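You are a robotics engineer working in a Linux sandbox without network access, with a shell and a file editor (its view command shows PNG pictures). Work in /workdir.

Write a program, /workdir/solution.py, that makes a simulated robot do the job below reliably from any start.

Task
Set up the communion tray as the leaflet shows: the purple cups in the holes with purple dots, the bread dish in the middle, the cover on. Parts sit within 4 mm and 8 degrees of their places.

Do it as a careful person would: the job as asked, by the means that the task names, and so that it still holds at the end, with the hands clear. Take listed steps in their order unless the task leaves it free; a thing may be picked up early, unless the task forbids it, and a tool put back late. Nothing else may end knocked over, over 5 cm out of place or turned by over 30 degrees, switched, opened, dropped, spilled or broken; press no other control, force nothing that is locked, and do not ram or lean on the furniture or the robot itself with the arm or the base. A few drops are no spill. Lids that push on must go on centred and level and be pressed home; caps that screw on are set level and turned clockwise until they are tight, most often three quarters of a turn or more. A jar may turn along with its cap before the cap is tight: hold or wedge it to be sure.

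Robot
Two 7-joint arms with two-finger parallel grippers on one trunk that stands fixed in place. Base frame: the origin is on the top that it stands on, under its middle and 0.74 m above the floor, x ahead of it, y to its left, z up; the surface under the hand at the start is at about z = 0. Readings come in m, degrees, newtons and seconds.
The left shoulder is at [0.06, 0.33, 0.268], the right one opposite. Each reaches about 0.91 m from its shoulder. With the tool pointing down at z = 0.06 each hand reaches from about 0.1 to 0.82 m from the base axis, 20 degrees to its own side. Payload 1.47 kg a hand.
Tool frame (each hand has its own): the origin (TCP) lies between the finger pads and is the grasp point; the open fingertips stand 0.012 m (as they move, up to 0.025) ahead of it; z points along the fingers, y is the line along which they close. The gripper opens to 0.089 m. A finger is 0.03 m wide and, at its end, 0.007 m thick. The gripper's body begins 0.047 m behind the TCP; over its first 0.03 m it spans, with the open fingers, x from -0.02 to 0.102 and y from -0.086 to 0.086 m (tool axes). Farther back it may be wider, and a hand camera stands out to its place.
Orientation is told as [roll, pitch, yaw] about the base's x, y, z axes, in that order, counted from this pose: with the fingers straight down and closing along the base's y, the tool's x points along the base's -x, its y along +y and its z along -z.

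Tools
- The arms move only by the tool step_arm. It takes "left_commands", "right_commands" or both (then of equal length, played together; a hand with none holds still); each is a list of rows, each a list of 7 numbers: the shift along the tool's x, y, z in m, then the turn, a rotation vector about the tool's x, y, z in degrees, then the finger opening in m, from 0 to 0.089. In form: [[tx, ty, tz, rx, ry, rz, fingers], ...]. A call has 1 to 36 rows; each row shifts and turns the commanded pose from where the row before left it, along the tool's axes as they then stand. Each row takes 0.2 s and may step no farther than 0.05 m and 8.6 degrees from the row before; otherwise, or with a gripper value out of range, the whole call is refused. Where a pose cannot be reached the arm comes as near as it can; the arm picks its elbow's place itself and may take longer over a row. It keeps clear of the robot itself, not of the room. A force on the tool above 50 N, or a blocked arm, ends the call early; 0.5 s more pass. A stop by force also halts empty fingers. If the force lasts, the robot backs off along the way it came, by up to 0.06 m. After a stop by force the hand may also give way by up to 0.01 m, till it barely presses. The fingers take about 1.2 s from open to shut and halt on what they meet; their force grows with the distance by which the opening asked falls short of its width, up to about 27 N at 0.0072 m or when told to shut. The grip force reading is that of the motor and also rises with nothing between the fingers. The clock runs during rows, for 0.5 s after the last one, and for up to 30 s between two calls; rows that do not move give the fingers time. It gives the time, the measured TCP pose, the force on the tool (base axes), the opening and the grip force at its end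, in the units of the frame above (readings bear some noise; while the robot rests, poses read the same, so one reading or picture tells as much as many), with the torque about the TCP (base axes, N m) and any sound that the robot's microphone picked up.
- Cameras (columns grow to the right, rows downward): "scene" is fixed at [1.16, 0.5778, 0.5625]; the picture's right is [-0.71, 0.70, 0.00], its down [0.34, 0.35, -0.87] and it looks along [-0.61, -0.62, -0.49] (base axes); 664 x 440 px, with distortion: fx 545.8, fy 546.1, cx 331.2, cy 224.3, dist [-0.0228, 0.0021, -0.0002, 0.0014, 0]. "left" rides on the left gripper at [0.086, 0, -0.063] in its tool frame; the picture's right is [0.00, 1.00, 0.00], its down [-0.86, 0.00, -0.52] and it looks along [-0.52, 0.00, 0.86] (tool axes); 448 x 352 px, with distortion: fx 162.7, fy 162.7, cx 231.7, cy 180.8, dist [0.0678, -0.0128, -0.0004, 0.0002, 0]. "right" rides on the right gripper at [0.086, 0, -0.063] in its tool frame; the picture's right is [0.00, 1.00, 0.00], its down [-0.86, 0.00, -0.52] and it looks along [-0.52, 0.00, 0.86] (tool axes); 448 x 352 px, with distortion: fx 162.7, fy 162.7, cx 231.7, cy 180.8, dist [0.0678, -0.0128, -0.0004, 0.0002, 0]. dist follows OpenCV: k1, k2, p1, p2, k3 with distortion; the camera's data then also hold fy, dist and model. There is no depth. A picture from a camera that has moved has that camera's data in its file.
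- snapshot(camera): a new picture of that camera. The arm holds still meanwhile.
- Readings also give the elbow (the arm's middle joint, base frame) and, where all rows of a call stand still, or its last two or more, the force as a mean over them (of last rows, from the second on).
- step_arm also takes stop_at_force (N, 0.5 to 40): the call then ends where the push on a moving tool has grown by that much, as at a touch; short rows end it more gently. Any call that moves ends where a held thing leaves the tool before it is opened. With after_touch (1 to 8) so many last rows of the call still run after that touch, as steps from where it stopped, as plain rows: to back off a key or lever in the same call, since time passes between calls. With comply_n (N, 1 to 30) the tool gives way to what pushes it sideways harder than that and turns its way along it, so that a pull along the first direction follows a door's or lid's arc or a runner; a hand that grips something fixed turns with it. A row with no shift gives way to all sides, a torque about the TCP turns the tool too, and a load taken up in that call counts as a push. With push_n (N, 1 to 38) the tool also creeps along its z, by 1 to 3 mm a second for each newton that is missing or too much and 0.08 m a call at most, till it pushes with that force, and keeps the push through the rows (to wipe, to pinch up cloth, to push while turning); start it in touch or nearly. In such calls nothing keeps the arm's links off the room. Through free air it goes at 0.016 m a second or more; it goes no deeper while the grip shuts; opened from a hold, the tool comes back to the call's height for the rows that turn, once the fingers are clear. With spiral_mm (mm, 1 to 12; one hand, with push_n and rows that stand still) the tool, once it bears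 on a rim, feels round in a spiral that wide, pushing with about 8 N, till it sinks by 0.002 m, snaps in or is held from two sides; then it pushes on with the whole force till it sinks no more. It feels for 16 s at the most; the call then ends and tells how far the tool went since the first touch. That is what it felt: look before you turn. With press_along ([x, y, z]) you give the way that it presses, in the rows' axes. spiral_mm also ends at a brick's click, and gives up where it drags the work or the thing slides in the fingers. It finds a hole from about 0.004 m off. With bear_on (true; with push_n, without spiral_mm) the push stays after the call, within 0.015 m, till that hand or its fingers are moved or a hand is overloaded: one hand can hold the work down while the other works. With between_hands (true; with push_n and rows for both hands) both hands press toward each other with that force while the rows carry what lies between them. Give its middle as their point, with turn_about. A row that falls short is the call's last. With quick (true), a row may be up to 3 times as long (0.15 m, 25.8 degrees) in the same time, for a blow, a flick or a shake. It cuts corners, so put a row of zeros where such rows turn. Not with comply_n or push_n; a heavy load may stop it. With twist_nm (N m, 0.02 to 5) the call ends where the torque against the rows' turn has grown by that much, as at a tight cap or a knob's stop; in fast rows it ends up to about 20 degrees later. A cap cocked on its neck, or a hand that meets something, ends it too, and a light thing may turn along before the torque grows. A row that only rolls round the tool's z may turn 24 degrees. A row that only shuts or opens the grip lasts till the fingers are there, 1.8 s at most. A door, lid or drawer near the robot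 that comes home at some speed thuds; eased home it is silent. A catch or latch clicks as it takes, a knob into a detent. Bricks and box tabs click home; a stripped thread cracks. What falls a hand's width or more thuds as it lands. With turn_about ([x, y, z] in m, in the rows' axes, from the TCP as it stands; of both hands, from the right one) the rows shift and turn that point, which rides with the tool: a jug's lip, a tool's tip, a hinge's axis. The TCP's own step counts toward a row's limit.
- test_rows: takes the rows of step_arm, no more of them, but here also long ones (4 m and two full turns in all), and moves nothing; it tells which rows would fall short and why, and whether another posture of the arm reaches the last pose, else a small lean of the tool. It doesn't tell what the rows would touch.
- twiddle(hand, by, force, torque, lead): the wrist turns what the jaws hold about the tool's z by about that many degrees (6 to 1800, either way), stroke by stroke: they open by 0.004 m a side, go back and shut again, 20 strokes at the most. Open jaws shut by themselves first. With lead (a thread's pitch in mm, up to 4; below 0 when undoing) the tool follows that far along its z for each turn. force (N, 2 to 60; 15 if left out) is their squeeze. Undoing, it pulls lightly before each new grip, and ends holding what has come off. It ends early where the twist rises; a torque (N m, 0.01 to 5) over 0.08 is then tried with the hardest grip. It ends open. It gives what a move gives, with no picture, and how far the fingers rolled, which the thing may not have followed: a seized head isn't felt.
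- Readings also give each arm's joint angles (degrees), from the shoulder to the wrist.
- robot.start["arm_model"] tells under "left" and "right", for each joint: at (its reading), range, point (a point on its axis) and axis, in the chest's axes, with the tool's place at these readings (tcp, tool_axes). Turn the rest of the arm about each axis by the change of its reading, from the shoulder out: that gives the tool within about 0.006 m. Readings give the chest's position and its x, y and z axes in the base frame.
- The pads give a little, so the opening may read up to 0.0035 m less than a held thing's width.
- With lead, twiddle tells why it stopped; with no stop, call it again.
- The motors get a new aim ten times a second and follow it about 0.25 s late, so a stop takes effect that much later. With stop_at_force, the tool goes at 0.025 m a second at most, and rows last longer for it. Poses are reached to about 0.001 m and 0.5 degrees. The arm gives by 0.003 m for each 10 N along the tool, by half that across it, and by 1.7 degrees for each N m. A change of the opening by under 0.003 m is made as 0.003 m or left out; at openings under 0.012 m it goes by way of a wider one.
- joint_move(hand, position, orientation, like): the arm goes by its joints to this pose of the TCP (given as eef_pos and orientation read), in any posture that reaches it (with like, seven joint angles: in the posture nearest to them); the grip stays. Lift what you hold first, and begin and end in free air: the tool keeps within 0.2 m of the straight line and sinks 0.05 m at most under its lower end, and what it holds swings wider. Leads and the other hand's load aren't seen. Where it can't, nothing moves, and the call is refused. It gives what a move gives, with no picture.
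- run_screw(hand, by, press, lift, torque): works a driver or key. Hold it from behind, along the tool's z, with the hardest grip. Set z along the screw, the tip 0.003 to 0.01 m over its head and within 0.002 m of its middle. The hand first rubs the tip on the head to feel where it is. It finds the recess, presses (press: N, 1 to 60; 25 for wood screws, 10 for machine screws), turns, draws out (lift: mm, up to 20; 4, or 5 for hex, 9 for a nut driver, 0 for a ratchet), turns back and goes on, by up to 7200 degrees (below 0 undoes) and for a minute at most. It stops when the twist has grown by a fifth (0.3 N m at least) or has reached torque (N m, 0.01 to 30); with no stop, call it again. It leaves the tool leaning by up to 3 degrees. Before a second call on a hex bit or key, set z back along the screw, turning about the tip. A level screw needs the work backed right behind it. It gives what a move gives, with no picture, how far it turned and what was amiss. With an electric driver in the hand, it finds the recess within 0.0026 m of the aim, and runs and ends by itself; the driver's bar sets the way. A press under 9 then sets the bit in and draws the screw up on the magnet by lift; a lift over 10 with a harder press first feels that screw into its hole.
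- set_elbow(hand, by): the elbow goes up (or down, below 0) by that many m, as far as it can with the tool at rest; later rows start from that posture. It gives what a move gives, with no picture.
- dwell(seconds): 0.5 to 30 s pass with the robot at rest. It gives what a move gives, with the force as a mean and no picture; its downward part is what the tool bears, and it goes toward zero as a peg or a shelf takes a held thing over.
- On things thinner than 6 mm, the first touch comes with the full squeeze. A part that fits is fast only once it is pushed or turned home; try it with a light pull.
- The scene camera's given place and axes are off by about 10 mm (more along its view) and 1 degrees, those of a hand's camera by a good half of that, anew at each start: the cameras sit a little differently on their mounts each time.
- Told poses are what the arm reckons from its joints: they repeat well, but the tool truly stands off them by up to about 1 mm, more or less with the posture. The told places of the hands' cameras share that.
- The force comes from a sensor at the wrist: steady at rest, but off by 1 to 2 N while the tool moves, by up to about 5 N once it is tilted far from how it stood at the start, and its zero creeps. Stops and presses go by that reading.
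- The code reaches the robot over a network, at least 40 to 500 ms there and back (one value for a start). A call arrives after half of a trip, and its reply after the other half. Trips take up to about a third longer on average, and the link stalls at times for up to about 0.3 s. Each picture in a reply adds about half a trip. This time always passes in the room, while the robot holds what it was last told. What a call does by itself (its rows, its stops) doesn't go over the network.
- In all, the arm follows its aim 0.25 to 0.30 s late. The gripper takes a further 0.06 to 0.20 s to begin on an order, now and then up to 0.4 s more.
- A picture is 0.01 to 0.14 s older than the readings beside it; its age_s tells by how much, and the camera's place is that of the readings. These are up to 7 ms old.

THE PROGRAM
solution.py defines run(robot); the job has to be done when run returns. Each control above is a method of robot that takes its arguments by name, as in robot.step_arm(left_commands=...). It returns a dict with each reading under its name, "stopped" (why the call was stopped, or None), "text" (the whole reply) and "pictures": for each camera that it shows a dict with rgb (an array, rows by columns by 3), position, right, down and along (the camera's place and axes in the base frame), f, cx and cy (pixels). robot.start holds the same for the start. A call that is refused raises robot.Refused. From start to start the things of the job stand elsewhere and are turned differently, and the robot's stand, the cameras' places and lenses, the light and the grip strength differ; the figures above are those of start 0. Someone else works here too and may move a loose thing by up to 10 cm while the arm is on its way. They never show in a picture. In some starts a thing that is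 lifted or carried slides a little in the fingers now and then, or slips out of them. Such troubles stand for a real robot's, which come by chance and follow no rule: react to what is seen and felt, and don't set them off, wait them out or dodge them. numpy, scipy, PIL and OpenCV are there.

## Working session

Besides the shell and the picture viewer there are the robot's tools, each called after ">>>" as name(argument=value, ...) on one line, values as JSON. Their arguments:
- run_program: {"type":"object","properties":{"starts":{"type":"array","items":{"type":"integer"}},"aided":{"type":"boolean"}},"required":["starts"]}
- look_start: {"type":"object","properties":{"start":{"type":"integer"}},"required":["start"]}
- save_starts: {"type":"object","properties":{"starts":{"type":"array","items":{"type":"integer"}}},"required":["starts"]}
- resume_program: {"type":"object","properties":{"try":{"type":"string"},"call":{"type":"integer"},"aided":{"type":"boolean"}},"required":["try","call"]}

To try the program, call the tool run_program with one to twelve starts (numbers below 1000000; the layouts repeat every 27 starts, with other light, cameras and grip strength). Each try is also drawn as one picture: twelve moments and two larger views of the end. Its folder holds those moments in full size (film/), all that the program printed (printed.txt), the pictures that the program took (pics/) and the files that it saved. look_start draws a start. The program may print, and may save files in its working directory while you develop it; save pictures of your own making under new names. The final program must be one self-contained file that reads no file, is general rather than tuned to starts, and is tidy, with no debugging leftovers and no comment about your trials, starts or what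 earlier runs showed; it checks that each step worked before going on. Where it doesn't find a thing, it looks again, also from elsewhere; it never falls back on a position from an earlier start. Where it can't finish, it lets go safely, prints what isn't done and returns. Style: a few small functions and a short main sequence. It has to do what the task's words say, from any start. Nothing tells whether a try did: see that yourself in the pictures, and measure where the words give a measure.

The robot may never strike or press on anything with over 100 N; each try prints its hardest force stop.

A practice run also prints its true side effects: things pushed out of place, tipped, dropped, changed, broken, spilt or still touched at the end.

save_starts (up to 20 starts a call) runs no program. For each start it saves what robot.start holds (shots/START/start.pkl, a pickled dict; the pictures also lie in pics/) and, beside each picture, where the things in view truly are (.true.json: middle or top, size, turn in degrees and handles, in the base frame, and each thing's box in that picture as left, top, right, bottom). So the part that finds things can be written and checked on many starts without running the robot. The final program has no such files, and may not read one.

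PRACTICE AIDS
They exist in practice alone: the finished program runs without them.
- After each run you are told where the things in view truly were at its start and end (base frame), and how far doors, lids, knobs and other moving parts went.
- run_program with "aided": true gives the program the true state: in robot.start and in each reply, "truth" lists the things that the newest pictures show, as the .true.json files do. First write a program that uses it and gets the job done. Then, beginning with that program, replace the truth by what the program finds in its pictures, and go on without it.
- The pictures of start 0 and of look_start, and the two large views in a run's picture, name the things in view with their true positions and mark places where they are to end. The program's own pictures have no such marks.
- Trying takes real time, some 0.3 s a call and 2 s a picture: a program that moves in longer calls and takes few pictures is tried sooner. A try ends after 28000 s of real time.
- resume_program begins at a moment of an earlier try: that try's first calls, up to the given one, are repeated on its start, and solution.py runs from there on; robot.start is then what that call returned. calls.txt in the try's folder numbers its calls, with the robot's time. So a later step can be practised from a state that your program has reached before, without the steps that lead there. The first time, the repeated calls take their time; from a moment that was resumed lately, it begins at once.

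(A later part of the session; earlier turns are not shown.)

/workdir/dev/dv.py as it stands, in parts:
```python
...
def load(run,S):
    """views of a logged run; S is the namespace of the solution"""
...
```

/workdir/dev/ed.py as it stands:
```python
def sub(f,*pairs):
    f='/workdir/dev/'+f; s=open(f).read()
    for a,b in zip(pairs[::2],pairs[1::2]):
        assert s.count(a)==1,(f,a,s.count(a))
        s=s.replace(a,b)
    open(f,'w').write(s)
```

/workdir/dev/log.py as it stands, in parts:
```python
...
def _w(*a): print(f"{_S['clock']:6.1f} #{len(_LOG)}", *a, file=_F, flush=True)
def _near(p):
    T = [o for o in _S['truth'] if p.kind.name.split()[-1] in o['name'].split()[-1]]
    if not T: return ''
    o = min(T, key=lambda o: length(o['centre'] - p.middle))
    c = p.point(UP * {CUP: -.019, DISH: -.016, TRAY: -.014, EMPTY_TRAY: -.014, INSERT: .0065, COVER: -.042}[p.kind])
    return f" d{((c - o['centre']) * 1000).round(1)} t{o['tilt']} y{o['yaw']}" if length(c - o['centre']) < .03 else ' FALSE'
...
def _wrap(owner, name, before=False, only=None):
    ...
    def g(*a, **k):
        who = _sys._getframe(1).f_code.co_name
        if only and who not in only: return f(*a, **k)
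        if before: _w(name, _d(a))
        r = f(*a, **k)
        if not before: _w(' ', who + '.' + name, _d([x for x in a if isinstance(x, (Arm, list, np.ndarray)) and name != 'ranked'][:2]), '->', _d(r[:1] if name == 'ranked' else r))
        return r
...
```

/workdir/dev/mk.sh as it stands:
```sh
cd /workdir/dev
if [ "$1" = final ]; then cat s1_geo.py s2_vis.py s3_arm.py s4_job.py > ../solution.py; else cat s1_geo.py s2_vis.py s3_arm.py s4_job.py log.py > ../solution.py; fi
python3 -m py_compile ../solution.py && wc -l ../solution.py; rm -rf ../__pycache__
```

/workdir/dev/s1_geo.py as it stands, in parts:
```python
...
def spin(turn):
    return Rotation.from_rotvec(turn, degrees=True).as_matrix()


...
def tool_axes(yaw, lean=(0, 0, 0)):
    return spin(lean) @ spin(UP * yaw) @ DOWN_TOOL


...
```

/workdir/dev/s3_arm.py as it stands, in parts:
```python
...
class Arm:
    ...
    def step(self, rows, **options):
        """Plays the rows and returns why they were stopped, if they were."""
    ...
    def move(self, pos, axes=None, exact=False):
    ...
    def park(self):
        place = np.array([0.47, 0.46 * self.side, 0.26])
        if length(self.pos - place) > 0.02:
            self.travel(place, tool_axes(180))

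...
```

View /workdir/runs/012_start13/film.png

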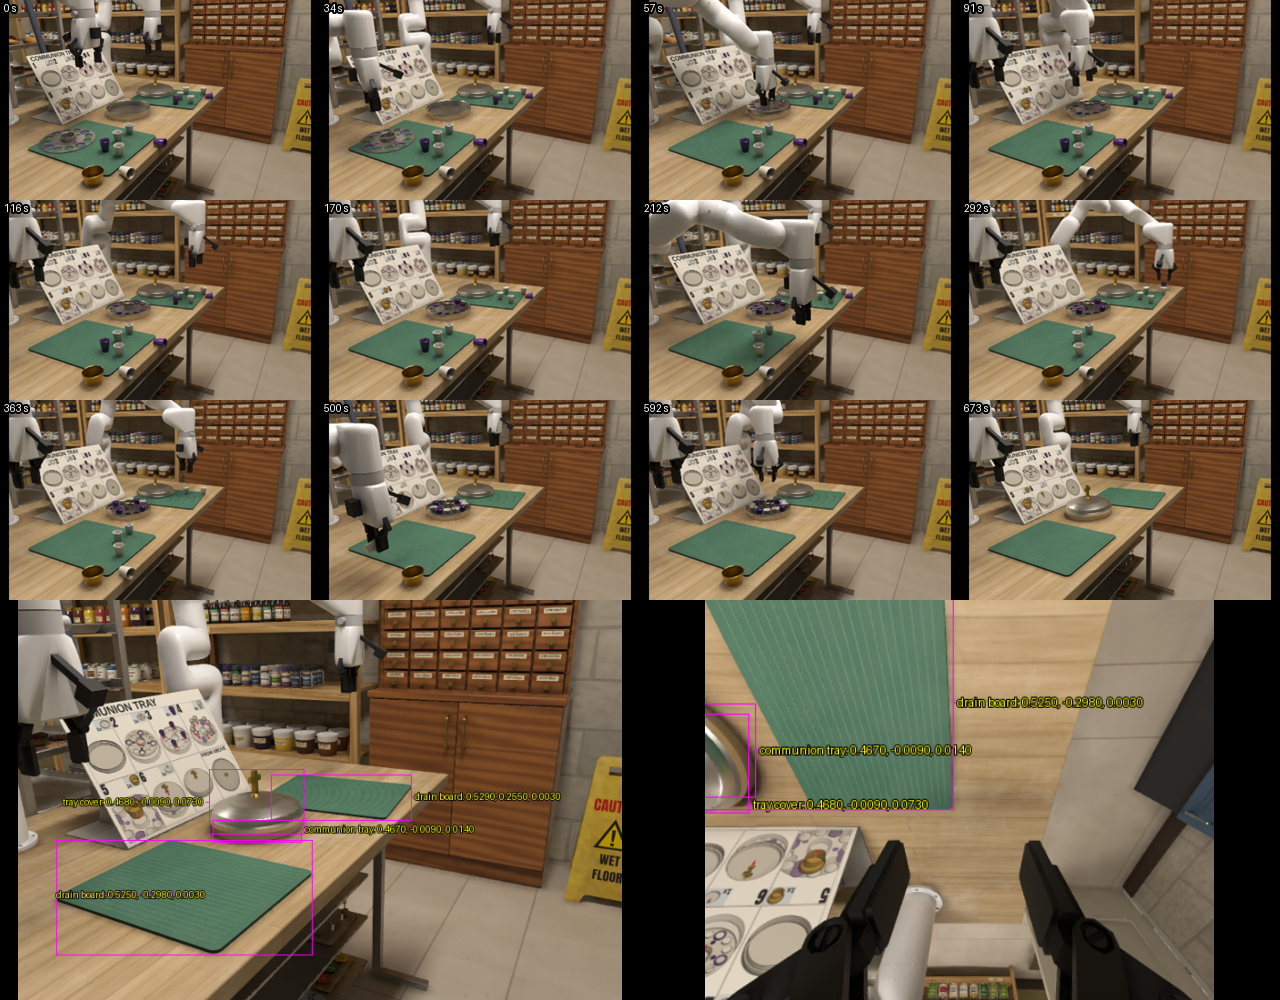

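```bash
cd /workdir/dev; python3 - <<'E'
from ed import sub
sub('log.py',"        if not before: _w(' ', who","        if who == 'place': _w('   prior', _near(a[1]))\n        if not before: _w(' ', who")
E
sh mk.sh
```

```text
1049 ../solution.py
```

>>> run_program(starts=[1,2,3,5,6,7,8,9], aided=true)

```text
start 1: the program ran to its end; ended at 821 s after 606 calls; force stops 0; side effects: none; picture: runs/013_start1/film.png
truly, at the start (base frame, m): communion tray middle [0.529, -0.011, 0.014], turned 99.0 degrees; cup insert middle [0.463, -0.298, 0.015], turned 90.0 degrees; communion cup middle [0.665, -0.265, 0.025], turned 90.0 degrees; communion cup middle [0.689, -0.195, 0.025], turned -161.0 degrees; communion cup middle [0.61, -0.33, 0.025], turned 66.0 degrees; communion cup middle [0.529, -0.463, 0.013], turned -9.0 degrees; communion cup middle [0.601, -0.198, 0.025], turned 90.0 degrees; communion cup middle [0.601, -0.265, 0.025], turned 90.0 degrees; communion cup middle [0.666, 0.287, 0.025], turned 89.0 degrees; communion cup middle [0.64, 0.148, 0.025], turned 29.0 degrees; communion cup middle [0.662, 0.353, 0.025], turned -157.0 degrees; communion cup middle [0.669, 0.215, 0.025], turned -32.0 degrees; communion cup middle [0.601, 0.222, 0.025], turned 89.0 degrees; communion cup middle [0.602, 0.288, 0.025], turned 89.0 degrees; bread dish middle [0.644, -0.426, 0.022], turned -61.0 degrees; tray cover middle [0.426, 0.34, 0.057], turned 75.0 degrees
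truly, at the end (base frame, m): communion tray middle [0.528, -0.012, 0.014], turned 99.0 degrees; tray cover middle [0.528, -0.013, 0.073], turned -90.0 degrees; drain board middle [0.525, -0.298, 0.003], turned 90.0 degrees; drain board middle [0.526, 0.257, 0.003], turned 89.0 degrees
Trying again: the insert does not go into its place.
Trying again: the cup is not where it was.
Trying again: the fingers met something on the way to the cover.
The tray is set up.

start 2: the program ran to its end; ended at 535 s after 431 calls; force stops 0; side effects: none; picture: runs/013_start2/film.png
truly, at the start (base frame, m): communion tray middle [0.519, -0.028, 0.014], turned 104.0 degrees; cup insert middle [0.452, -0.306, 0.015], turned 89.0 degrees; communion cup middle [0.654, -0.276, 0.025], turned 89.0 degrees; communion cup middle [0.655, -0.209, 0.025], turned 89.0 degrees; communion cup middle [0.72, -0.341, 0.013], turned 106.0 degrees; communion cup middle [0.509, -0.434, 0.025], turned 135.0 degrees; communion cup middle [0.576, -0.225, 0.025], turned -180.0 degrees; communion cup middle [0.583, -0.352, 0.025], turned -7.0 degrees; communion cup middle [0.62, 0.347, 0.025], turned 93.0 degrees; communion cup middle [0.699, 0.175, 0.019], turned 108.0 degrees; communion cup middle [0.666, 0.269, 0.025], turned -43.0 degrees; communion cup middle [0.579, 0.146, 0.025], turned 87.0 degrees; communion cup middle [0.59, 0.23, 0.025], turned -179.0 degrees; communion cup middle [0.587, 0.279, 0.025], turned 87.0 degrees; bread dish middle [0.646, -0.458, 0.02], turned -144.0 degrees; tray cover middle [0.446, 0.255, 0.058], turned 87.0 degrees
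truly, at the end (base frame, m): communion tray middle [0.519, -0.028, 0.014], turned 104.0 degrees; tray cover middle [0.52, -0.03, 0.073], turned -90.0 degrees; drain board middle [0.514, -0.307, 0.003], turned 89.0 degrees; drain board middle [0.509, 0.251, 0.003], turned 87.0 degrees
The tray is set up.

start 3: the program ran to its end; ended at 554 s after 433 calls; force stops 0; side effects: none; picture: runs/013_start3/film.png
truly, at the start (base frame, m): communion tray middle [0.457, -0.077, 0.014], turned 166.0 degrees; cup insert middle [0.463, -0.348, 0.015], turned 90.0 degrees; communion cup middle [0.665, -0.315, 0.025], turned 90.0 degrees; communion cup middle [0.68, -0.429, 0.025], turned 177.0 degrees; communion cup middle [0.649, -0.511, 0.019], turned -91.0 degrees; communion cup middle [0.601, -0.381, 0.025], turned 90.0 degrees; communion cup middle [0.675, -0.249, 0.025], turned 45.0 degrees; communion cup middle [0.608, -0.331, 0.025], turned 143.0 degrees; communion cup middle [0.717, 0.122, 0.013], turned 88.0 degrees; communion cup middle [0.614, 0.293, 0.025], turned 109.0 degrees; communion cup middle [0.673, 0.252, 0.025], turned -155.0 degrees; communion cup middle [0.591, 0.105, 0.025], turned 93.0 degrees; communion cup middle [0.588, 0.172, 0.025], turned 93.0 degrees; communion cup middle [0.584, 0.238, 0.025], turned 93.0 degrees; bread dish middle [0.575, -0.514, 0.016], turned 24.0 degrees; tray cover middle [0.447, 0.198, 0.058], turned 93.0 degrees
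truly, at the end (base frame, m): communion tray middle [0.457, -0.078, 0.014], turned 166.0 degrees; tray cover middle [0.458, -0.079, 0.073], turned 90.0 degrees; drain board middle [0.525, -0.348, 0.003], turned 90.0 degrees; drain board middle [0.51, 0.201, 0.003], turned 93.0 degrees
The tray is set up.

start 5: the program ran to its end; ended at 1065 s after 639 calls; force stops 0; side effects: none; picture: runs/013_start5/film.png
truly, at the start (base frame, m): communion tray middle [0.521, -0.054, 0.014], turned 85.0 degrees; cup insert middle [0.463, -0.348, 0.015], turned 90.0 degrees; communion cup middle [0.649, -0.37, 0.025], turned -1.0 degrees; communion cup middle [0.692, -0.284, 0.025], turned 137.0 degrees; communion cup middle [0.697, -0.489, 0.019], turned -131.0 degrees; communion cup middle [0.601, -0.381, 0.025], turned 90.0 degrees; communion cup middle [0.534, -0.518, 0.013], turned 20.0 degrees; communion cup middle [0.601, -0.315, 0.025], turned 90.0 degrees; communion cup middle [0.671, 0.333, 0.025], turned -43.0 degrees; communion cup middle [0.692, 0.231, 0.025], turned 1.0 degrees; communion cup middle [0.52, 0.329, 0.025], turned 161.0 degrees; communion cup middle [0.622, 0.132, 0.025], turned -100.0 degrees; communion cup middle [0.609, 0.18, 0.025], turned 91.0 degrees; communion cup middle [0.595, 0.229, 0.025], turned -94.0 degrees; bread dish middle [0.63, -0.448, 0.022], turned 90.0 degrees; tray cover middle [0.444, 0.18, 0.058], turned -174.0 degrees
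truly, at the end (base frame, m): communion tray middle [0.521, -0.054, 0.014], turned 85.0 degrees; tray cover middle [0.521, -0.052, 0.073], turned 90.0 degrees; drain board middle [0.525, -0.348, 0.003], turned 90.0 degrees; drain board middle [0.532, 0.211, 0.003], turned 91.0 degrees
Trying again: the insert is not between the fingers.
Trying again: the cup is not where it was.
Trying again: the tray is not where it was.
Trying again: the right arm was stopped.
The tray is set up.

start 6: the program crashed; ended at 4 s after 1 calls; force stops 0; side effects: none; picture: runs/013_start6/film.png
truly, at the start (base frame, m): communion tray middle [0.462, -0.041, 0.014], turned 88.0 degrees; cup insert middle [0.439, -0.269, 0.015], turned -92.0 degrees; communion cup middle [0.484, -0.464, 0.019], turned -12.0 degrees; communion cup middle [0.66, -0.196, 0.025], turned 89.0 degrees; communion cup middle [0.676, -0.279, 0.025], turned -156.0 degrees; communion cup middle [0.594, -0.328, 0.025], turned 89.0 degrees; communion cup middle [0.596, -0.195, 0.025], turned 89.0 degrees; communion cup middle [0.595, -0.262, 0.025], turned 89.0 degrees; communion cup middle [0.665, 0.283, 0.025], turned -96.0 degrees; communion cup middle [0.669, 0.161, 0.025], turned 40.0 degrees; communion cup middle [0.655, 0.211, 0.025], turned 93.0 degrees; communion cup middle [0.654, 0.361, 0.025], turned -2.0 degrees; communion cup middle [0.591, 0.208, 0.025], turned 93.0 degrees; communion cup middle [0.588, 0.26, 0.025], turned 6.0 degrees; bread dish middle [0.644, -0.441, 0.02], turned 12.0 degrees; tray cover middle [0.451, 0.233, 0.058], turned 93.0 degrees
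truly, at the end (base frame, m): communion tray middle [0.462, -0.041, 0.014], turned 88.0 degrees; cup insert middle [0.439, -0.269, 0.015], turned -92.0 degrees; communion cup middle [0.484, -0.464, 0.019], turned -12.0 degrees; communion cup middle [0.66, -0.196, 0.025], turned 89.0 degrees; communion cup middle [0.676, -0.279, 0.025], turned -156.0 degrees; communion cup middle [0.594, -0.328, 0.025], turned 89.0 degrees; communion cup middle [0.596, -0.195, 0.025], turned 89.0 degrees; communion cup middle [0.595, -0.262, 0.025], turned 89.0 degrees; communion cup middle [0.665, 0.283, 0.025], turned -96.0 degrees; communion cup middle [0.669, 0.161, 0.025], turned 40.0 degrees; communion cup middle [0.655, 0.211, 0.025], turned 93.0 degrees; communion cup middle [0.654, 0.361, 0.025], turned -2.0 degrees; communion cup middle [0.591, 0.208, 0.025], turned 93.0 degrees; communion cup middle [0.588, 0.26, 0.025], turned 6.0 degrees; bread dish middle [0.644, -0.441, 0.02], turned 12.0 degrees; tray cover middle [0.451, 0.233, 0.058], turned 93.0 degrees
Traceback (most recent call last):
  File "solution.py", line 1044, in run
    _run(L)
    ~~~~^^^
  File "solution.py", line 954, in run
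    job.right.park()
    ~~~~~~~~~~~~~~^^
  File "solution.py", line 535, in park
    self.travel(place, tool_axes(180))
    ~~~~~~~~~~~^^^^^^^^^^^^^^^^^^^^^^^
  File "solution.py", line 516, in travel
    self.move(pos, axes)
    ~~~~~~~~~^^^^^^^^^^^
  File "solution.py", line 1019, in _move2
    try: _move(s, pos, axes, **k)
         ~~~~~^^^^^^^^^^^^^^^^^^^
  File "solution.py", line 496, in move
    raise Mishap(f"the {self.name} arm was stopped")
<run_path>.Mishap: the right arm was stopped

start 7: the program ran to its end; ended at 731 s after 463 calls; force stops 0; side effects: none; picture: runs/013_start7/film.png
truly, at the start (base frame, m): communion tray middle [0.539, -0.039, 0.014], turned 3.0 degrees; cup insert middle [0.45, -0.371, 0.015], turned 160.0 degrees; communion cup middle [0.665, -0.265, 0.025], turned 90.0 degrees; communion cup middle [0.665, -0.198, 0.025], turned 90.0 degrees; communion cup middle [0.682, -0.469, 0.019], turned -106.0 degrees; communion cup middle [0.601, -0.331, 0.025], turned 90.0 degrees; communion cup middle [0.58, -0.192, 0.025], turned -95.0 degrees; communion cup middle [0.601, -0.265, 0.025], turned 90.0 degrees; communion cup middle [0.559, 0.147, 0.025], turned 98.0 degrees; communion cup middle [0.667, 0.269, 0.025], turned 51.0 degrees; communion cup middle [0.595, 0.355, 0.025], turned 175.0 degrees; communion cup middle [0.61, 0.142, 0.025], turned 88.0 degrees; communion cup middle [0.612, 0.209, 0.025], turned 88.0 degrees; communion cup middle [0.615, 0.275, 0.025], turned 88.0 degrees; bread dish middle [0.663, -0.397, 0.022], turned -104.0 degrees; tray cover middle [0.446, 0.307, 0.058], turned 88.0 degrees
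truly, at the end (base frame, m): communion tray middle [0.539, -0.039, 0.014], turned 3.0 degrees; tray cover middle [0.541, -0.04, 0.073], turned -90.0 degrees; drain board middle [0.525, -0.298, 0.003], turned 90.0 degrees; drain board middle [0.537, 0.244, 0.003], turned 88.0 degrees
Trying again: the cup is not where it was.
The tray is set up.

start 8: the program ran to its end; ended at 850 s after 609 calls; force stops 0; side effects: none; picture: runs/013_start8/film.png
truly, at the start (base frame, m): communion tray middle [0.444, -0.017, 0.014], turned 90.0 degrees; cup insert middle [0.463, -0.298, 0.015], turned 90.0 degrees; communion cup middle [0.539, -0.469, 0.019], turned -97.0 degrees; communion cup middle [0.679, -0.266, 0.025], turned 56.0 degrees; communion cup middle [0.628, -0.336, 0.025], turned -171.0 degrees; communion cup middle [0.489, -0.423, 0.025], turned -172.0 degrees; communion cup middle [0.615, -0.212, 0.025], turned -1.0 degrees; communion cup middle [0.601, -0.265, 0.025], turned 90.0 degrees; communion cup middle [0.652, 0.324, 0.025], turned 66.0 degrees; communion cup middle [0.665, 0.138, 0.025], turned 90.0 degrees; communion cup middle [0.496, 0.156, 0.025], turned 62.0 degrees; communion cup middle [0.601, 0.138, 0.025], turned 90.0 degrees; communion cup middle [0.601, 0.205, 0.025], turned 90.0 degrees; communion cup middle [0.601, 0.271, 0.025], turned 90.0 degrees; bread dish middle [0.657, -0.45, 0.019], turned 35.0 degrees; tray cover middle [0.424, 0.303, 0.058], turned 178.0 degrees
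truly, at the end (base frame, m): communion tray middle [0.444, -0.017, 0.014], turned 90.0 degrees; cup insert middle [0.444, -0.018, 0.027], turned 93.0 degrees; communion cup middle [0.373, -0.02, 0.023], turned -97.0 degrees; communion cup middle [0.384, -0.056, 0.023], turned 55.0 degrees; communion cup middle [0.505, -0.049, 0.023], turned -175.0 degrees; communion cup middle [0.446, -0.087, 0.023], turned -174.0 degrees; communion cup middle [0.412, -0.081, 0.023], turned 41.0 degrees; communion cup middle [0.481, -0.077, 0.023], turned 92.0 degrees; communion cup middle [0.512, -0.015, 0.023], turned 71.0 degrees; communion cup middle [0.475, 0.044, 0.023], turned 87.0 degrees; communion cup middle [0.501, 0.019, 0.023], turned 64.0 degrees; communion cup middle [0.44, 0.053, 0.023], turned 90.0 degrees; communion cup middle [0.404, 0.041, 0.023], turned 95.0 degrees; communion cup middle [0.601, 0.271, 0.025], turned 90.0 degrees; bread dish middle [0.657, -0.45, 0.019], turned 35.0 degrees; tray cover middle [0.424, 0.303, 0.058], turned 178.0 degrees
Trying again: no purple cup is to be seen.
Trying again: no white cup is to be seen.
Trying again: no white cup is to be seen.
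Trying again: no white cup is to be seen.
Trying again: no white cup is to be seen.
Trying again: no white cup is to be seen.
Trying again: no white cup is to be seen.
Not done: the white cups in their holes; the bread dish in the middle; the cover on

start 9: the program ran to its end; ended at 618 s after 466 calls; force stops 0; side effects: none; picture: runs/013_start9/film.png
truly, at the start (base frame, m): communion tray middle [0.449, -0.077, 0.014], turned 84.0 degrees; cup insert middle [0.443, -0.35, 0.015], turned -178.0 degrees; communion cup middle [0.581, -0.512, 0.019], turned -5.0 degrees; communion cup middle [0.681, -0.261, 0.025], turned -120.0 degrees; communion cup middle [0.657, -0.32, 0.025], turned 123.0 degrees; communion cup middle [0.601, -0.381, 0.025], turned 90.0 degrees; communion cup middle [0.601, -0.248, 0.025], turned 90.0 degrees; communion cup middle [0.601, -0.315, 0.025], turned 90.0 degrees; communion cup middle [0.687, 0.227, 0.025], turned -67.0 degrees; communion cup middle [0.665, 0.088, 0.025], turned 90.0 degrees; communion cup middle [0.68, 0.303, 0.025], turned -138.0 degrees; communion cup middle [0.601, 0.088, 0.025], turned 90.0 degrees; communion cup middle [0.615, 0.271, 0.025], turned 171.0 degrees; communion cup middle [0.601, 0.221, 0.025], turned 90.0 degrees; bread dish middle [0.655, -0.448, 0.022], turned 156.0 degrees; tray cover middle [0.462, 0.188, 0.058], turned 90.0 degrees
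truly, at the end (base frame, m): communion tray middle [0.449, -0.077, 0.014], turned 84.0 degrees; tray cover middle [0.45, -0.078, 0.073], turned 90.0 degrees; drain board middle [0.525, -0.348, 0.003], turned 90.0 degrees; drain board middle [0.525, 0.188, 0.003], turned 90.0 degrees
Trying again: the cup is not where it was.
The tray is set up.
```

```bash
cd /workdir; cat runs/013_start6/log.txt | head -4 | cut -c1-250; python3 - <<'E'
import pickle
L=pickle.load(open('/workdir/runs/013_start6/log.pkl','rb'))
for k in ('left_eef_pos','right_eef_pos','left_joint angles','right_joint angles','right_elbow','right_orientation'): print(k,L[0][2][k],L[1][2][k])
print(L[1][2]['text'][:300], len(L[1][1]['right_commands']))
E
echo == 1; sed -n '1,/MISHAP/p' runs/013_start1/log.txt | cut -c1-140 | tail -28; grep -B8 'MISHAP the fingers' runs/013_start1/log.txt | cut -c1-160
```

```text
   4.2 #2   STOP stopped in row 11 (right hand): the arm was blocked; the commanded pose is now the measured one
   4.2 #2 MISHAP the right arm was stopped
   4.2 #2   MOVE right [ 0.47 -0.46  0.26] [ -15.1 -125.8   -4.4] [38.1, 68.8, -111.9, 108.3, 62.3, 101.6, 176.1]
   4.2 #2 Traceback (most recent call last):
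left_eef_pos [0.3599, 0.1547, 0.3236] [0.3598, 0.1547, 0.3236]
right_eef_pos [0.4493, -0.669, 0.2484] [0.4549, -0.5858, 0.2556]
left_joint angles [61.4, -28.6, -24.1, 125.5, -11.5, 81.2, -138.4] [61.4, -28.7, -24.1, 125.6, -11.5, 81.2, -138.3]
right_joint angles [-37.7, 8.1, -3.6, 103.7, 0.5, 68.2, 138.5] [38.1, 68.8, -111.9, 108.3, 62.3, 101.6, 176.1]
right_elbow [0.132, -0.3899, 0.5511] [0.2989, -0.204, 0.3922]
right_orientation [0.0, 0.0, 0.0] [-0.2, -0.9, -73.5]
clock: 4.2
left_eef_pos: [0.3598, 0.1547, 0.3236]
left_orientation: [0.0, 0.0, -0.1]
left_ft_force: [0.0, -0.1, -0.3]
left_torque: [0.01, 0.01, 0.01]
left_finger_gap: 0.0889
left_finger_force: 0.1
left_joint angles: [61.4, -28.7, -24.1, 125.6, -11.5, 81.2, -138.3]
left_elbow: [0.0318, 0.4269, 0.5479 23
== 1
  35.3 #31   sight_insert.calibrate [right] -> < insert [ 0.4628 -0.298   0.0092] t0 b0 d[-0.2  0.   2.2] t0 y90.0>
  38.0 #34   find.ranked [] -> [[0.747 < tray [ 0.5265 -0.0103  0.0137] t0 b0 d[-2.5  0.7 -0.3] t0 y99.0>]]
  41.0 #40   inspect.ranked [] -> [[0.795 < tray [ 0.5263 -0.0107  0.0131] t0 b0 d[-2.7  0.3 -0.9] t0 y99.0>]]
  41.0 #40 pick [ right < insert [ 0.4628 -0.298   0.0092] t0 b0 d[-0.2  0.   2.2] t0 y90.0>]
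  45.8 #46   inspect.ranked [] -> [[0.903 < insert [ 0.4628 -0.298   0.0086] t0 b0 d[-0.2  0.1  1.6] t0 y90.0>]]
  45.8 #46   pick.best_grasp [right] -> [0.103 [ 0.4629 -0.2978  0.0331] M]
  48.6 #50   pick.fit [[v42 v45 v49]] -> < insert [ 0.4629 -0.2981  0.0087] t0 b0 d[-0.1 -0.   1.7] t0 y90.0>
  48.6 #50     support 0.9
  48.6 #50     support 0.9
  52.1 #52   feel False [-0.2 -0.1  0.3] z 0.0335
  53.9 #53   grip 0.048 0.0539 22.3 [-0.7, 0.2, 0.3]
  53.9 #53 place [ right  180]
  58.4 #58    prior  d[ 0.3 -0.2  2.1] t0 y90.0
  58.4 #58   place.fit [[v57] M] -> < insert [ 0.5263 -0.0113  0.0482] t0 b0 d[ 0.3 -0.3  2.2] t0 y90.0>
  62.2 #61   feel True [ 0.6 -0.  13.8] z 0.05
  63.1 #64    prior  d[-1.8 -1.  -0.3] t1 y90.0
  63.1 #64   place.fit [[v63] M] -> < insert [ 0.5242 -0.0109  0.0468] t1 b0 d[-1.6 -0.9 -0.2] t1 y90.0>
  66.6 #67   feel True [-0.4  0.2 17. ] z 0.0532
  67.6 #70    prior  d[-0.7 -0.3  3.3] t3 y89.0
  67.6 #70   place.fit [[v69] M] -> < insert [ 0.5267 -0.0113  0.0454] t2 b-0 d[-0.5 -0.3  1.4] t3 y89.0>
  71.2 #73   feel True [ 0.3 -0.4 16.7] z 0.0548
  72.3 #76    prior  d[-0.1  0.2  1.7] t6 y89.0
  72.3 #76   place.fit [[v75] M] -> < insert [ 0.5245 -0.0109  0.0444] t3 b-0 d[-1.1  0.1 -1.6] t6 y89.0>
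  76.0 #79   feel True [ 0.6 -0.1 15.7] z 0.057
  77.0 #82    prior  d[-0.7 -1.3 -1.8] t3 y90.0
  77.0 #82   place.fit [[v81] M] -> < insert [ 0.5261 -0.0113  0.0484] t2 b-0 d[-0.6 -1.2 -0.6] t3 y90.0>
  80.8 #85   feel True [-0.3  0.7 17.7] z 0.0578
  80.8 #85 MISHAP the insert does not go into its place
 695.0 #679   holes [0, 1, 2, 3, 4, 5, 6, 7, 8, 9, 10, 11] ['0.75p', '0.67w', '0.59w', '0.74p', '0.73w', '0.70w', '0.73p', '0.67w', '0.76w', '0.66p', '0.69w', '
 695.0 #679 pick [ left <gold cover [0.43   0.3388 0.0513] t1 b62 d[ 4.1 -1.1 -0.7] t3 y75.0>]
 699.6 #685   inspect.ranked [] -> [[0.595 <gold cover [0.4287 0.3383 0.053 ] t1 b56 d[ 2.8 -1.6  1. ] t3 y75.0>]]
 699.6 #685   pick.best_grasp [left] -> [0.191 [0.4294 0.3389 0.1   ] M]
 703.2 #689   pick.fit [[v681 v684 v688]] -> <gold cover [0.4285 0.3386 0.0532] t1 b58 d[ 2.5 -1.3  1.2] t3 y75.0>
 703.2 #689     support 0.55
 703.2 #689     support 0.58
 706.7 #691   feel True [ 0.   0.5 20.6] z 0.1208
 706.7 #691 MISHAP the fingers met something on the way to the cover
```

```bash
cd /workdir; echo == 5; sed -n '4,/survey/p' runs/013_start5/log.txt | cut -c1-140 | grep -v support | head -28; grep -B9 -A7 'MISHAP the \(tray\|right\)' runs/013_start5/log.txt | cut -c1-190
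```

```text
== 5
  44.4 #34   find.ranked [] -> [[0.838 < tray [ 0.5214 -0.0538  0.0137] t0 b0 d[ 0.4  0.2 -0.3] t0 y85.0>]]
  48.5 #40   inspect.ranked [] -> [[0.850 < tray [ 0.5208 -0.054   0.0132] t0 b0 d[-0.2 -0.  -0.8] t0 y85.0>]]
  48.5 #40 pick [ right < insert [ 0.4629 -0.348   0.0071] t0 b0 d[-0.1  0.1  0.1] t0 y90.0>]
  54.3 #46   inspect.ranked [] -> [[0.887 < insert [ 0.4626 -0.348   0.0064] t1 b1 d[-0.3  0.1 -0.6] t0 y90.0>]]
  54.3 #46   pick.best_grasp [right] -> [0.110 [ 0.4628 -0.3478  0.0309] M]
  57.9 #50   pick.fit [[v42 v45 v49]] -> < insert [ 0.4628 -0.3478  0.0068] t0 b1 d[-0.2  0.2 -0.2] t0 y90.0>
  62.3 #52   feel False [ 0.1 -0.1 -0.4] z 0.0309
  64.6 #53   grip 0.048 0.0538 20.4 [-0.1, -0.7, 0.7]
  64.6 #53 place [ right  180]
  66.3 #54   STOP stopped in row 2 (right hand): the held thing left the tool; the commanded pose is now the measured one
  66.3 #54 MISHAP the insert is not between the fingers
  66.3 #54 recover []
  69.0 #58   find.ranked [] -> [[0.896 < insert [ 0.4656 -0.3482  0.0074] t0 b0 d[-0.3 -0.2  0.4] t0 y90.0>]]
  74.4 #64   inspect.ranked [] -> [[0.900 < insert [ 0.4659 -0.3482  0.007 ] t0 b0 d[-0.1 -0.2  0. ] t0 y90.0>]]
  77.7 #67   find.ranked [] -> [[0.831 < tray [ 0.5212 -0.0536  0.0138] t0 b0 d[ 0.2  0.4 -0.2] t0 y85.0>]]
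  82.5 #73   inspect.ranked [] -> [[0.847 < tray [ 0.5211 -0.0543  0.0134] t0 b0 d[ 0.1 -0.3 -0.6] t0 y85.0>]]
  82.5 #73 pick [ right < insert [ 0.4659 -0.3482  0.007 ] t0 b0 d[-0.1 -0.2  0. ] t0 y90.0>]
  88.4 #79   inspect.ranked [] -> [[0.882 < insert [ 0.4657 -0.3484  0.0069] t0 b0 d[-0.3 -0.4 -0.1] t0 y90.0>]]
  88.4 #79   pick.best_grasp [right] -> [0.110 [ 0.4658 -0.3483  0.0314] M]
  92.1 #83   pick.fit [[v75 v78 v82]] -> < insert [ 0.466  -0.3482  0.007 ] t0 b0 d[ 0.  -0.2 -0. ] t0 y90.0>
  96.4 #85   feel False [ 0.1  0.1 -0.1] z 0.0314
  98.9 #86   grip 0.048 0.0538 20.5 [-0.2, -0.5, 0.4]
  98.9 #86 place [ right  180]
 104.3 #91    prior  d[ 0.8  0.3 -0.9] t0 y90.0
 104.3 #91   place.fit [[v90] M] -> < insert [ 0.5204 -0.0537  0.048 ] t0 b0 d[ 0.3  0.3 -1. ] t0 y90.0>
 109.3 #94   feel True [-0.1 -0.3  7.3] z 0.0433
 111.1 #95   grip 0.067 0.0663 0.1 [0.1, -0.3, 0.8]
 116.2 #102   inspect.ranked [] -> [[0.812 < insert [ 0.5206 -0.0544  0.018 ] t0 b0 d[-0.3 -0.3 -1. ] t0 y90.0>]]
 635.5 #537     support 0.7
 635.5 #537     support 0.85
 639.9 #539   feel False [-0.7  0.1 -0.8] z 0.0544
 642.4 #540   grip 0.024 0.0316 20.1 [-0.1, 0.4, 0.2]
 642.4 #540 place [ left  118.912]
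 647.7 #545    prior  d[ 0.1 -0.8  1.1] t1 y158.0
 647.7 #545   place.fit [[v544] M] -> <white cup [ 0.5834 -0.0229  0.0704] t1 b-0 d[ 0.4 -0.9  0.4] t1 y158.0>
 647.7 #545   goal.fit [[v544]] -> < insert [ 0.521  -0.0564  0.018 ] t0 b-1 d[-1.  -2.4 -1. ] t0 y90.0>
 647.7 #545     support 0.29
 647.7 #545 MISHAP the tray is not where it was
 647.7 #545 recover []
 655.8 #549   feel True [ 0.5 -0.6  8.3] z 0.0547
 657.6 #550   grip 0.043 0.0433 0.0 [-0.2, 1.0, -0.3]
 724.5 #610   find.ranked [] -> [[0.857 < tray [ 0.5217 -0.0543  0.0141] t0 b0 d[ 0.7 -0.3  0.1] t0 y85.0>]]
 735.4 #619   check_tray.fit [[v612 v615 v618]] -> < tray [ 0.5211 -0.0547  0.0141] t0 b0 d[ 0.1 -0.7  0.1] t0 y85.0>
 735.4 #619   holes [0, 2, 3, 4, 5, 6, 7, 8, 9, 10] ['0.78p', '0.15w', '0.70w', '0.78p', '0.83w', '0.74w', '0.77p', '0.74w', '0.79w', '0.71p', '0.80w', '0.17w']
 735.4 #619 survey
--
 773.0 #645 pick [ right <white cup [ 0.5335 -0.5186  0.0113] t83 b-73 d[-0.5 -0.6 -1.7] t84 y20.0>]
 780.7 #651   inspect.ranked [] -> [[0.837 <white cup [ 0.5338 -0.5185  0.0113] t84 b-72 d[-0.2 -0.5 -1.7] t84 y20.0>]]
 780.7 #651   pick.best_grasp [right] -> [0.034 [ 0.5387 -0.5337  0.0259] M]
 785.8 #655   pick.fit [[v647 v650 v654]] -> <white cup [ 0.5336 -0.5184  0.0106] t85 b-72 d[-0.4 -0.4 -2.4] t84 y20.0>
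 785.8 #655     support 0.76
 785.8 #655     support 0.84
 790.2 #657   feel False [0.4 0.  0.2] z 0.025
 792.9 #658   grip 0.024 0.0296 20.6 [0.1, 0.0, 0.4]
 802.6 #661   STOP stopped in row 9 (right hand): the arm was blocked (upper arm on something outside); the commanded pose is now the measured one
 802.6 #661 MISHAP the right arm was stopped
 802.6 #661   MOVE right [ 0.681 -0.098  0.113] [0.  2.  3.5] [-19.7, 54.7, 36.0, 80.0, 36.6, 59.3, -113.1]
 802.6 #661 recover []
 812.8 #664   feel True [-0.1  0.1  7.9] z 0.0249
 814.6 #665   grip 0.043 0.0433 0.1 [0.1, 0.1, 0.4]
 879.7 #724   find.ranked [] -> [[0.833 < tray [ 0.5211 -0.0547  0.014 ] t0 b0 d[ 0.1 -0.7  0. ] t0 y85.0>]]
 890.9 #733   check_tray.fit [[v726 v729 v732]] -> < tray [ 0.5212 -0.0548  0.014 ] t0 b0 d[ 0.2 -0.8  0. ] t0 y85.0>
 890.9 #733   holes [0, 1, 2, 3, 4, 5, 6, 7, 8, 9, 10] ['0.78p', '0.69w', '0.74w', '0.77p', '0.80w', '0.68w', '0.79p', '0.75w', '0.80w', '0.73p', '0.79w', '0.15w']
```

```bash
cd /workdir; python3 - <<'E'
import pickle,cv2,numpy as np,glob
L=pickle.load(open('/workdir/runs/013_start5/log.pkl','rb'))
for i in range(657,664):
    n,k,o=L[i]
    if n=='step_arm': print(i,len(k['right_commands']),o['clock'],o['right_eef_pos'],o['right_orientation'],o['right_joint angles'],o['right_elbow'],o['stopped'],o['left_eef_pos'])
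print(sorted(glob.glob('runs/013_start5/film/*')))
a=L[0][2]['pictures']['scene']; print(a['position'])
cv2.imwrite('v/a.png',cv2.resize(a['rgb'][...,::-1],None,fx=1.5,fy=1.5))
E
grep -A4 'shift \[' runs/013_start5/log.txt | grep free_spot
```

```text
657 2 792.9 [0.539, -0.5335, 0.025] [-0.1, -0.1, 108.0] [0.5, 29.9, -24.3, 116.3, 19.9, 37.7, 35.2] [0.2482, -0.3501, 0.4982] None [0.4717, 0.4601, 0.2603]
658 3 794.5 [0.539, -0.5332, 0.1119] [-0.1, -0.1, 108.0] [3.8, 19.8, -28.7, 114.4, 12.7, 48.7, 40.1] [0.204, -0.346, 0.528] None [0.4717, 0.4601, 0.2602]
659 21 799.8 [0.6806, -0.0981, 0.1126] [0.2, -0.2, -85.4] [15.3, 45.0, 8.1, 71.1, -6.6, 64.2, -70.7] [0.2938, -0.2582, 0.438] None [0.4716, 0.4603, 0.2603]
660 9 802.6 [0.6806, -0.0961, 0.1161] [-0.2, 59.6, -84.8] [-19.7, 54.7, 36.0, 80.0, 36.6, 59.3, -113.1] [0.3192, -0.3901, 0.402] stopped in row 9 (right hand): the arm was blocked (upper arm on something outside); the commanded pose is now the measured one [0.4717, 0.4602, 0.2602]
661 29 809.4 [0.5385, -0.5327, 0.1041] [0.1, -0.2, 108.0] [-7.5, 19.0, -16.5, 114.9, 7.4, 47.2, 43.9] [0.1999, -0.3629, 0.5289] None [0.4717, 0.4601, 0.2603]
662 2 810.7 [0.5391, -0.5348, 0.0405] [-0.2, -0.1, 108.0] [-8.9, 26.3, -14.8, 116.5, 10.8, 38.4, 41.3] [0.231, -0.3699, 0.5079] None [0.4717, 0.4601, 0.2603]
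663 6 812.8 [0.5388, -0.5335, 0.0249] [-0.1, -0.1, 107.9] [-9.2, 28.2, -14.2, 116.6, 11.6, 36.5, 40.9] [0.239, -0.3719, 0.5021] stopped in row 6 (right hand): the force on the tool changed by as much as was asked; the commanded pose now lies on the row's line, as far along as the tool got [0.4717, 0.4601, 0.2603]
['runs/013_start5/film/00_0s.png', 'runs/013_start5/film/01_37s.png', 'runs/013_start5/film/02_78s.png', 'runs/013_start5/film/03_126s.png', 'runs/013_start5/film/04_184s.png', 'runs/013_start5/film/05_261s.png', 'runs/013_start5/film/06_368s.png', 'runs/013_start5/film/07_504s.png', 'runs/013_start5/film/08_659s.png', 'runs/013_start5/film/09_820s.png', 'runs/013_start5/film/10_958s.png', 'runs/013_start5/film/11_1065s.png']
[1.0107 1.029  0.6634]
 773.0 #645   shift.free_spot [right] -> [[ 0.679 -0.091  0.   ] ]
 895.8 #734   shift.free_spot [right] -> [[ 0.3804 -0.1361  0.    ] ]
```

View /workdir/runs/013_start5/film.png

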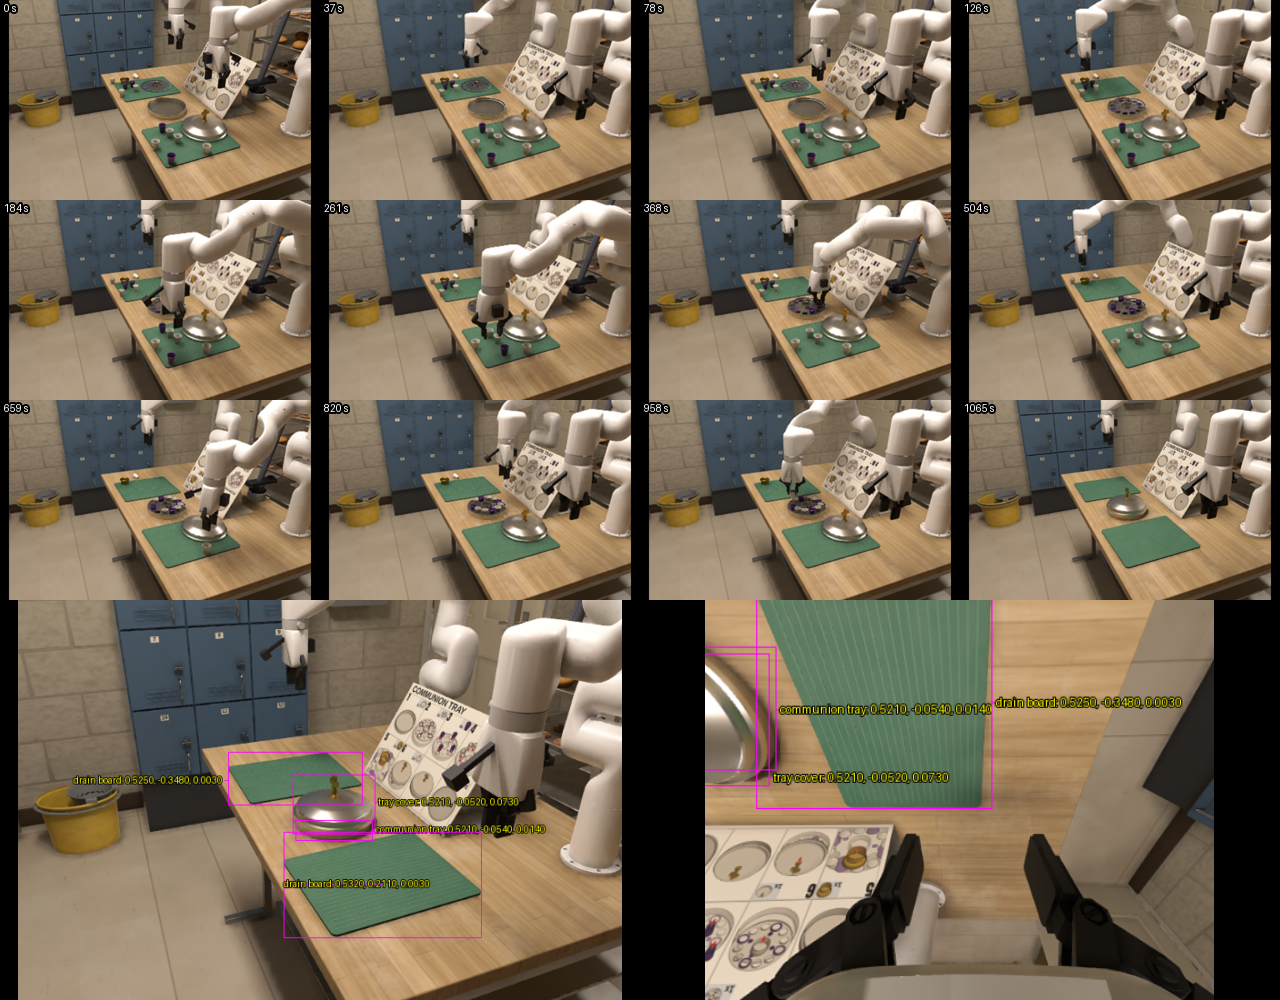

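```bash
cd /workdir; cat dev/s1_geo.py dev/s2_vis.py dev/s3_arm.py > solution.py; cat >> solution.py <<'E'

def run(robot):
    R=dict(robot.start); L,A=Arm(robot,R,'left'),Arm(robot,R,'right')
    L.park()
    L.move(np.array([.62,.25,.3]),tool_axes(270)@spin([0,0,0]))
    L.move(np.array([.62,.25,.3]),tool_axes(90)@spin([0,70,0]))
    R.update(robot.joint_move(hand='right',position=[0.6806, -0.0981, 0.1126],orientation=[0.2, -0.2, -85.4],like=[15.3, 45.0, 8.1, 71.1, -6.6, 64.2, -70.7]))
    print(R['right_joint angles'])
    for i in range(9):
        s=A.step([[0,0,0,0,7.3,0,.03]]); print(i,s,R['right_joint angles'],R['right_elbow'],R['right_ft_force'])
    robot.snapshot(camera='scene'); robot.snapshot(camera='left')
    A.step([[0,0,0,0,-7.3,0,.03]]*9)
    s=A.step([[0,0,0,0,7.3,0,.03]]*9);print(s,R['right_joint angles'])
E
```

```text
(no output)
```

>>> run_program(starts=[5], aided=true)

```text
start 5: the program ran to its end; ended at 37 s after 17 calls; force stops 0; side effects: communion leaflet is still touched; picture: runs/014_start5/film.png
truly, at the start (base frame, m): communion tray middle [0.521, -0.054, 0.014], turned 85.0 degrees; cup insert middle [0.463, -0.348, 0.015], turned 90.0 degrees; communion cup middle [0.649, -0.37, 0.025], turned -1.0 degrees; communion cup middle [0.692, -0.284, 0.025], turned 137.0 degrees; communion cup middle [0.697, -0.489, 0.019], turned -131.0 degrees; communion cup middle [0.601, -0.381, 0.025], turned 90.0 degrees; communion cup middle [0.534, -0.518, 0.013], turned 20.0 degrees; communion cup middle [0.601, -0.315, 0.025], turned 90.0 degrees; communion cup middle [0.671, 0.333, 0.025], turned -43.0 degrees; communion cup middle [0.692, 0.231, 0.025], turned 1.0 degrees; communion cup middle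 [0.52, 0.329, 0.025], turned 161.0 degrees; communion cup middle [0.622, 0.132, 0.025], turned -100.0 degrees; communion cup middle [0.609, 0.18, 0.025], turned 91.0 degrees; communion cup middle [0.595, 0.229, 0.025], turned -94.0 degrees; bread dish middle [0.63, -0.448, 0.022], turned 90.0 degrees; tray cover middle [0.444, 0.18, 0.058], turned -174.0 degrees
truly, at the end (base frame, m): communion tray middle [0.521, -0.054, 0.014], turned 85.0 degrees; cup insert middle [0.463, -0.348, 0.015], turned 90.0 degrees; communion cup middle [0.692, -0.284, 0.025], turned 137.0 degrees; communion cup middle [0.697, -0.489, 0.019], turned -131.0 degrees; communion cup middle [0.601, -0.381, 0.025], turned 90.0 degrees; communion cup middle [0.534, -0.518, 0.013], turned 20.0 degrees; communion cup middle [0.601, -0.315, 0.025], turned 90.0 degrees; communion cup middle [0.671, 0.333, 0.025], turned -43.0 degrees; communion cup middle [0.692, 0.231, 0.025], turned 1.0 degrees; communion cup middle [0.52, 0.329, 0.025], turned 161.0 degrees; communion cup middle [0.622, 0.132, 0.025], turned -100.0 degrees; communion cup middle [0.609, 0.18, 0.025], turned 91.0 degrees; communion cup middle [0.595, 0.229, 0.025], turned -94.0 degrees; bread dish middle [0.63, -0.448, 0.022], turned 90.0 degrees; tray cover middle [0.444, 0.18, 0.058], turned -174.0 degrees; drain board middle [0.532, 0.211, 0.003], turned 91.0 degrees
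[15.1, 45.4, 8.5, 70.5, -7.2, 64.5, -70.3]
0 None [10.2, 43.7, 12.0, 74.5, -1.7, 60.5, -75.1] [0.294, -0.2769, 0.444] [0.4, -0.3, 0.4]
1 None [5.2, 43.3, 15.8, 77.1, 4.1, 57.7, -80.2] [0.295, -0.2941, 0.4471] [0.4, -0.4, 0.3]
2 None [0.5, 43.2, 19.6, 79.7, 9.7, 55.0, -85.6] [0.2971, -0.31, 0.4482] [0.6, 0.0, 0.0]
3 None [-4.3, 44.0, 23.4, 81.1, 15.3, 54.1, -91.0] [0.299, -0.327, 0.4449] [0.2, -0.3, 0.5]
4 None [-9.2, 45.9, 27.4, 81.8, 20.8, 54.0, -96.8] [0.3029, -0.3451, 0.4389] [0.3, -0.5, 0.3]
5 None [-13.7, 47.8, 31.4, 82.8, 26.1, 53.5, -102.3] [0.307, -0.362, 0.431] [0.1, -0.1, 0.5]
6 None [-17.5, 51.0, 34.8, 82.3, 30.2, 55.0, -107.4] [0.3121, -0.3781, 0.4191] [0.6, -0.2, -0.1]
7 None [-20.9, 54.4, 38.0, 81.6, 34.1, 56.7, -111.9] [0.3159, -0.394, 0.4049] [0.4, -0.3, 0.6]
8 stopped in row 1 (right hand): the arm was blocked (upper arm on something outside); the commanded pose is now the measured one [-21.4, 54.6, 38.4, 81.7, 34.5, 56.9, -112.7] [0.3168, -0.395, 0.4041] [0.3, -0.6, 0.4]
None [-21.7, 54.7, 39.2, 81.6, 33.4, 56.7, -112.0]
```

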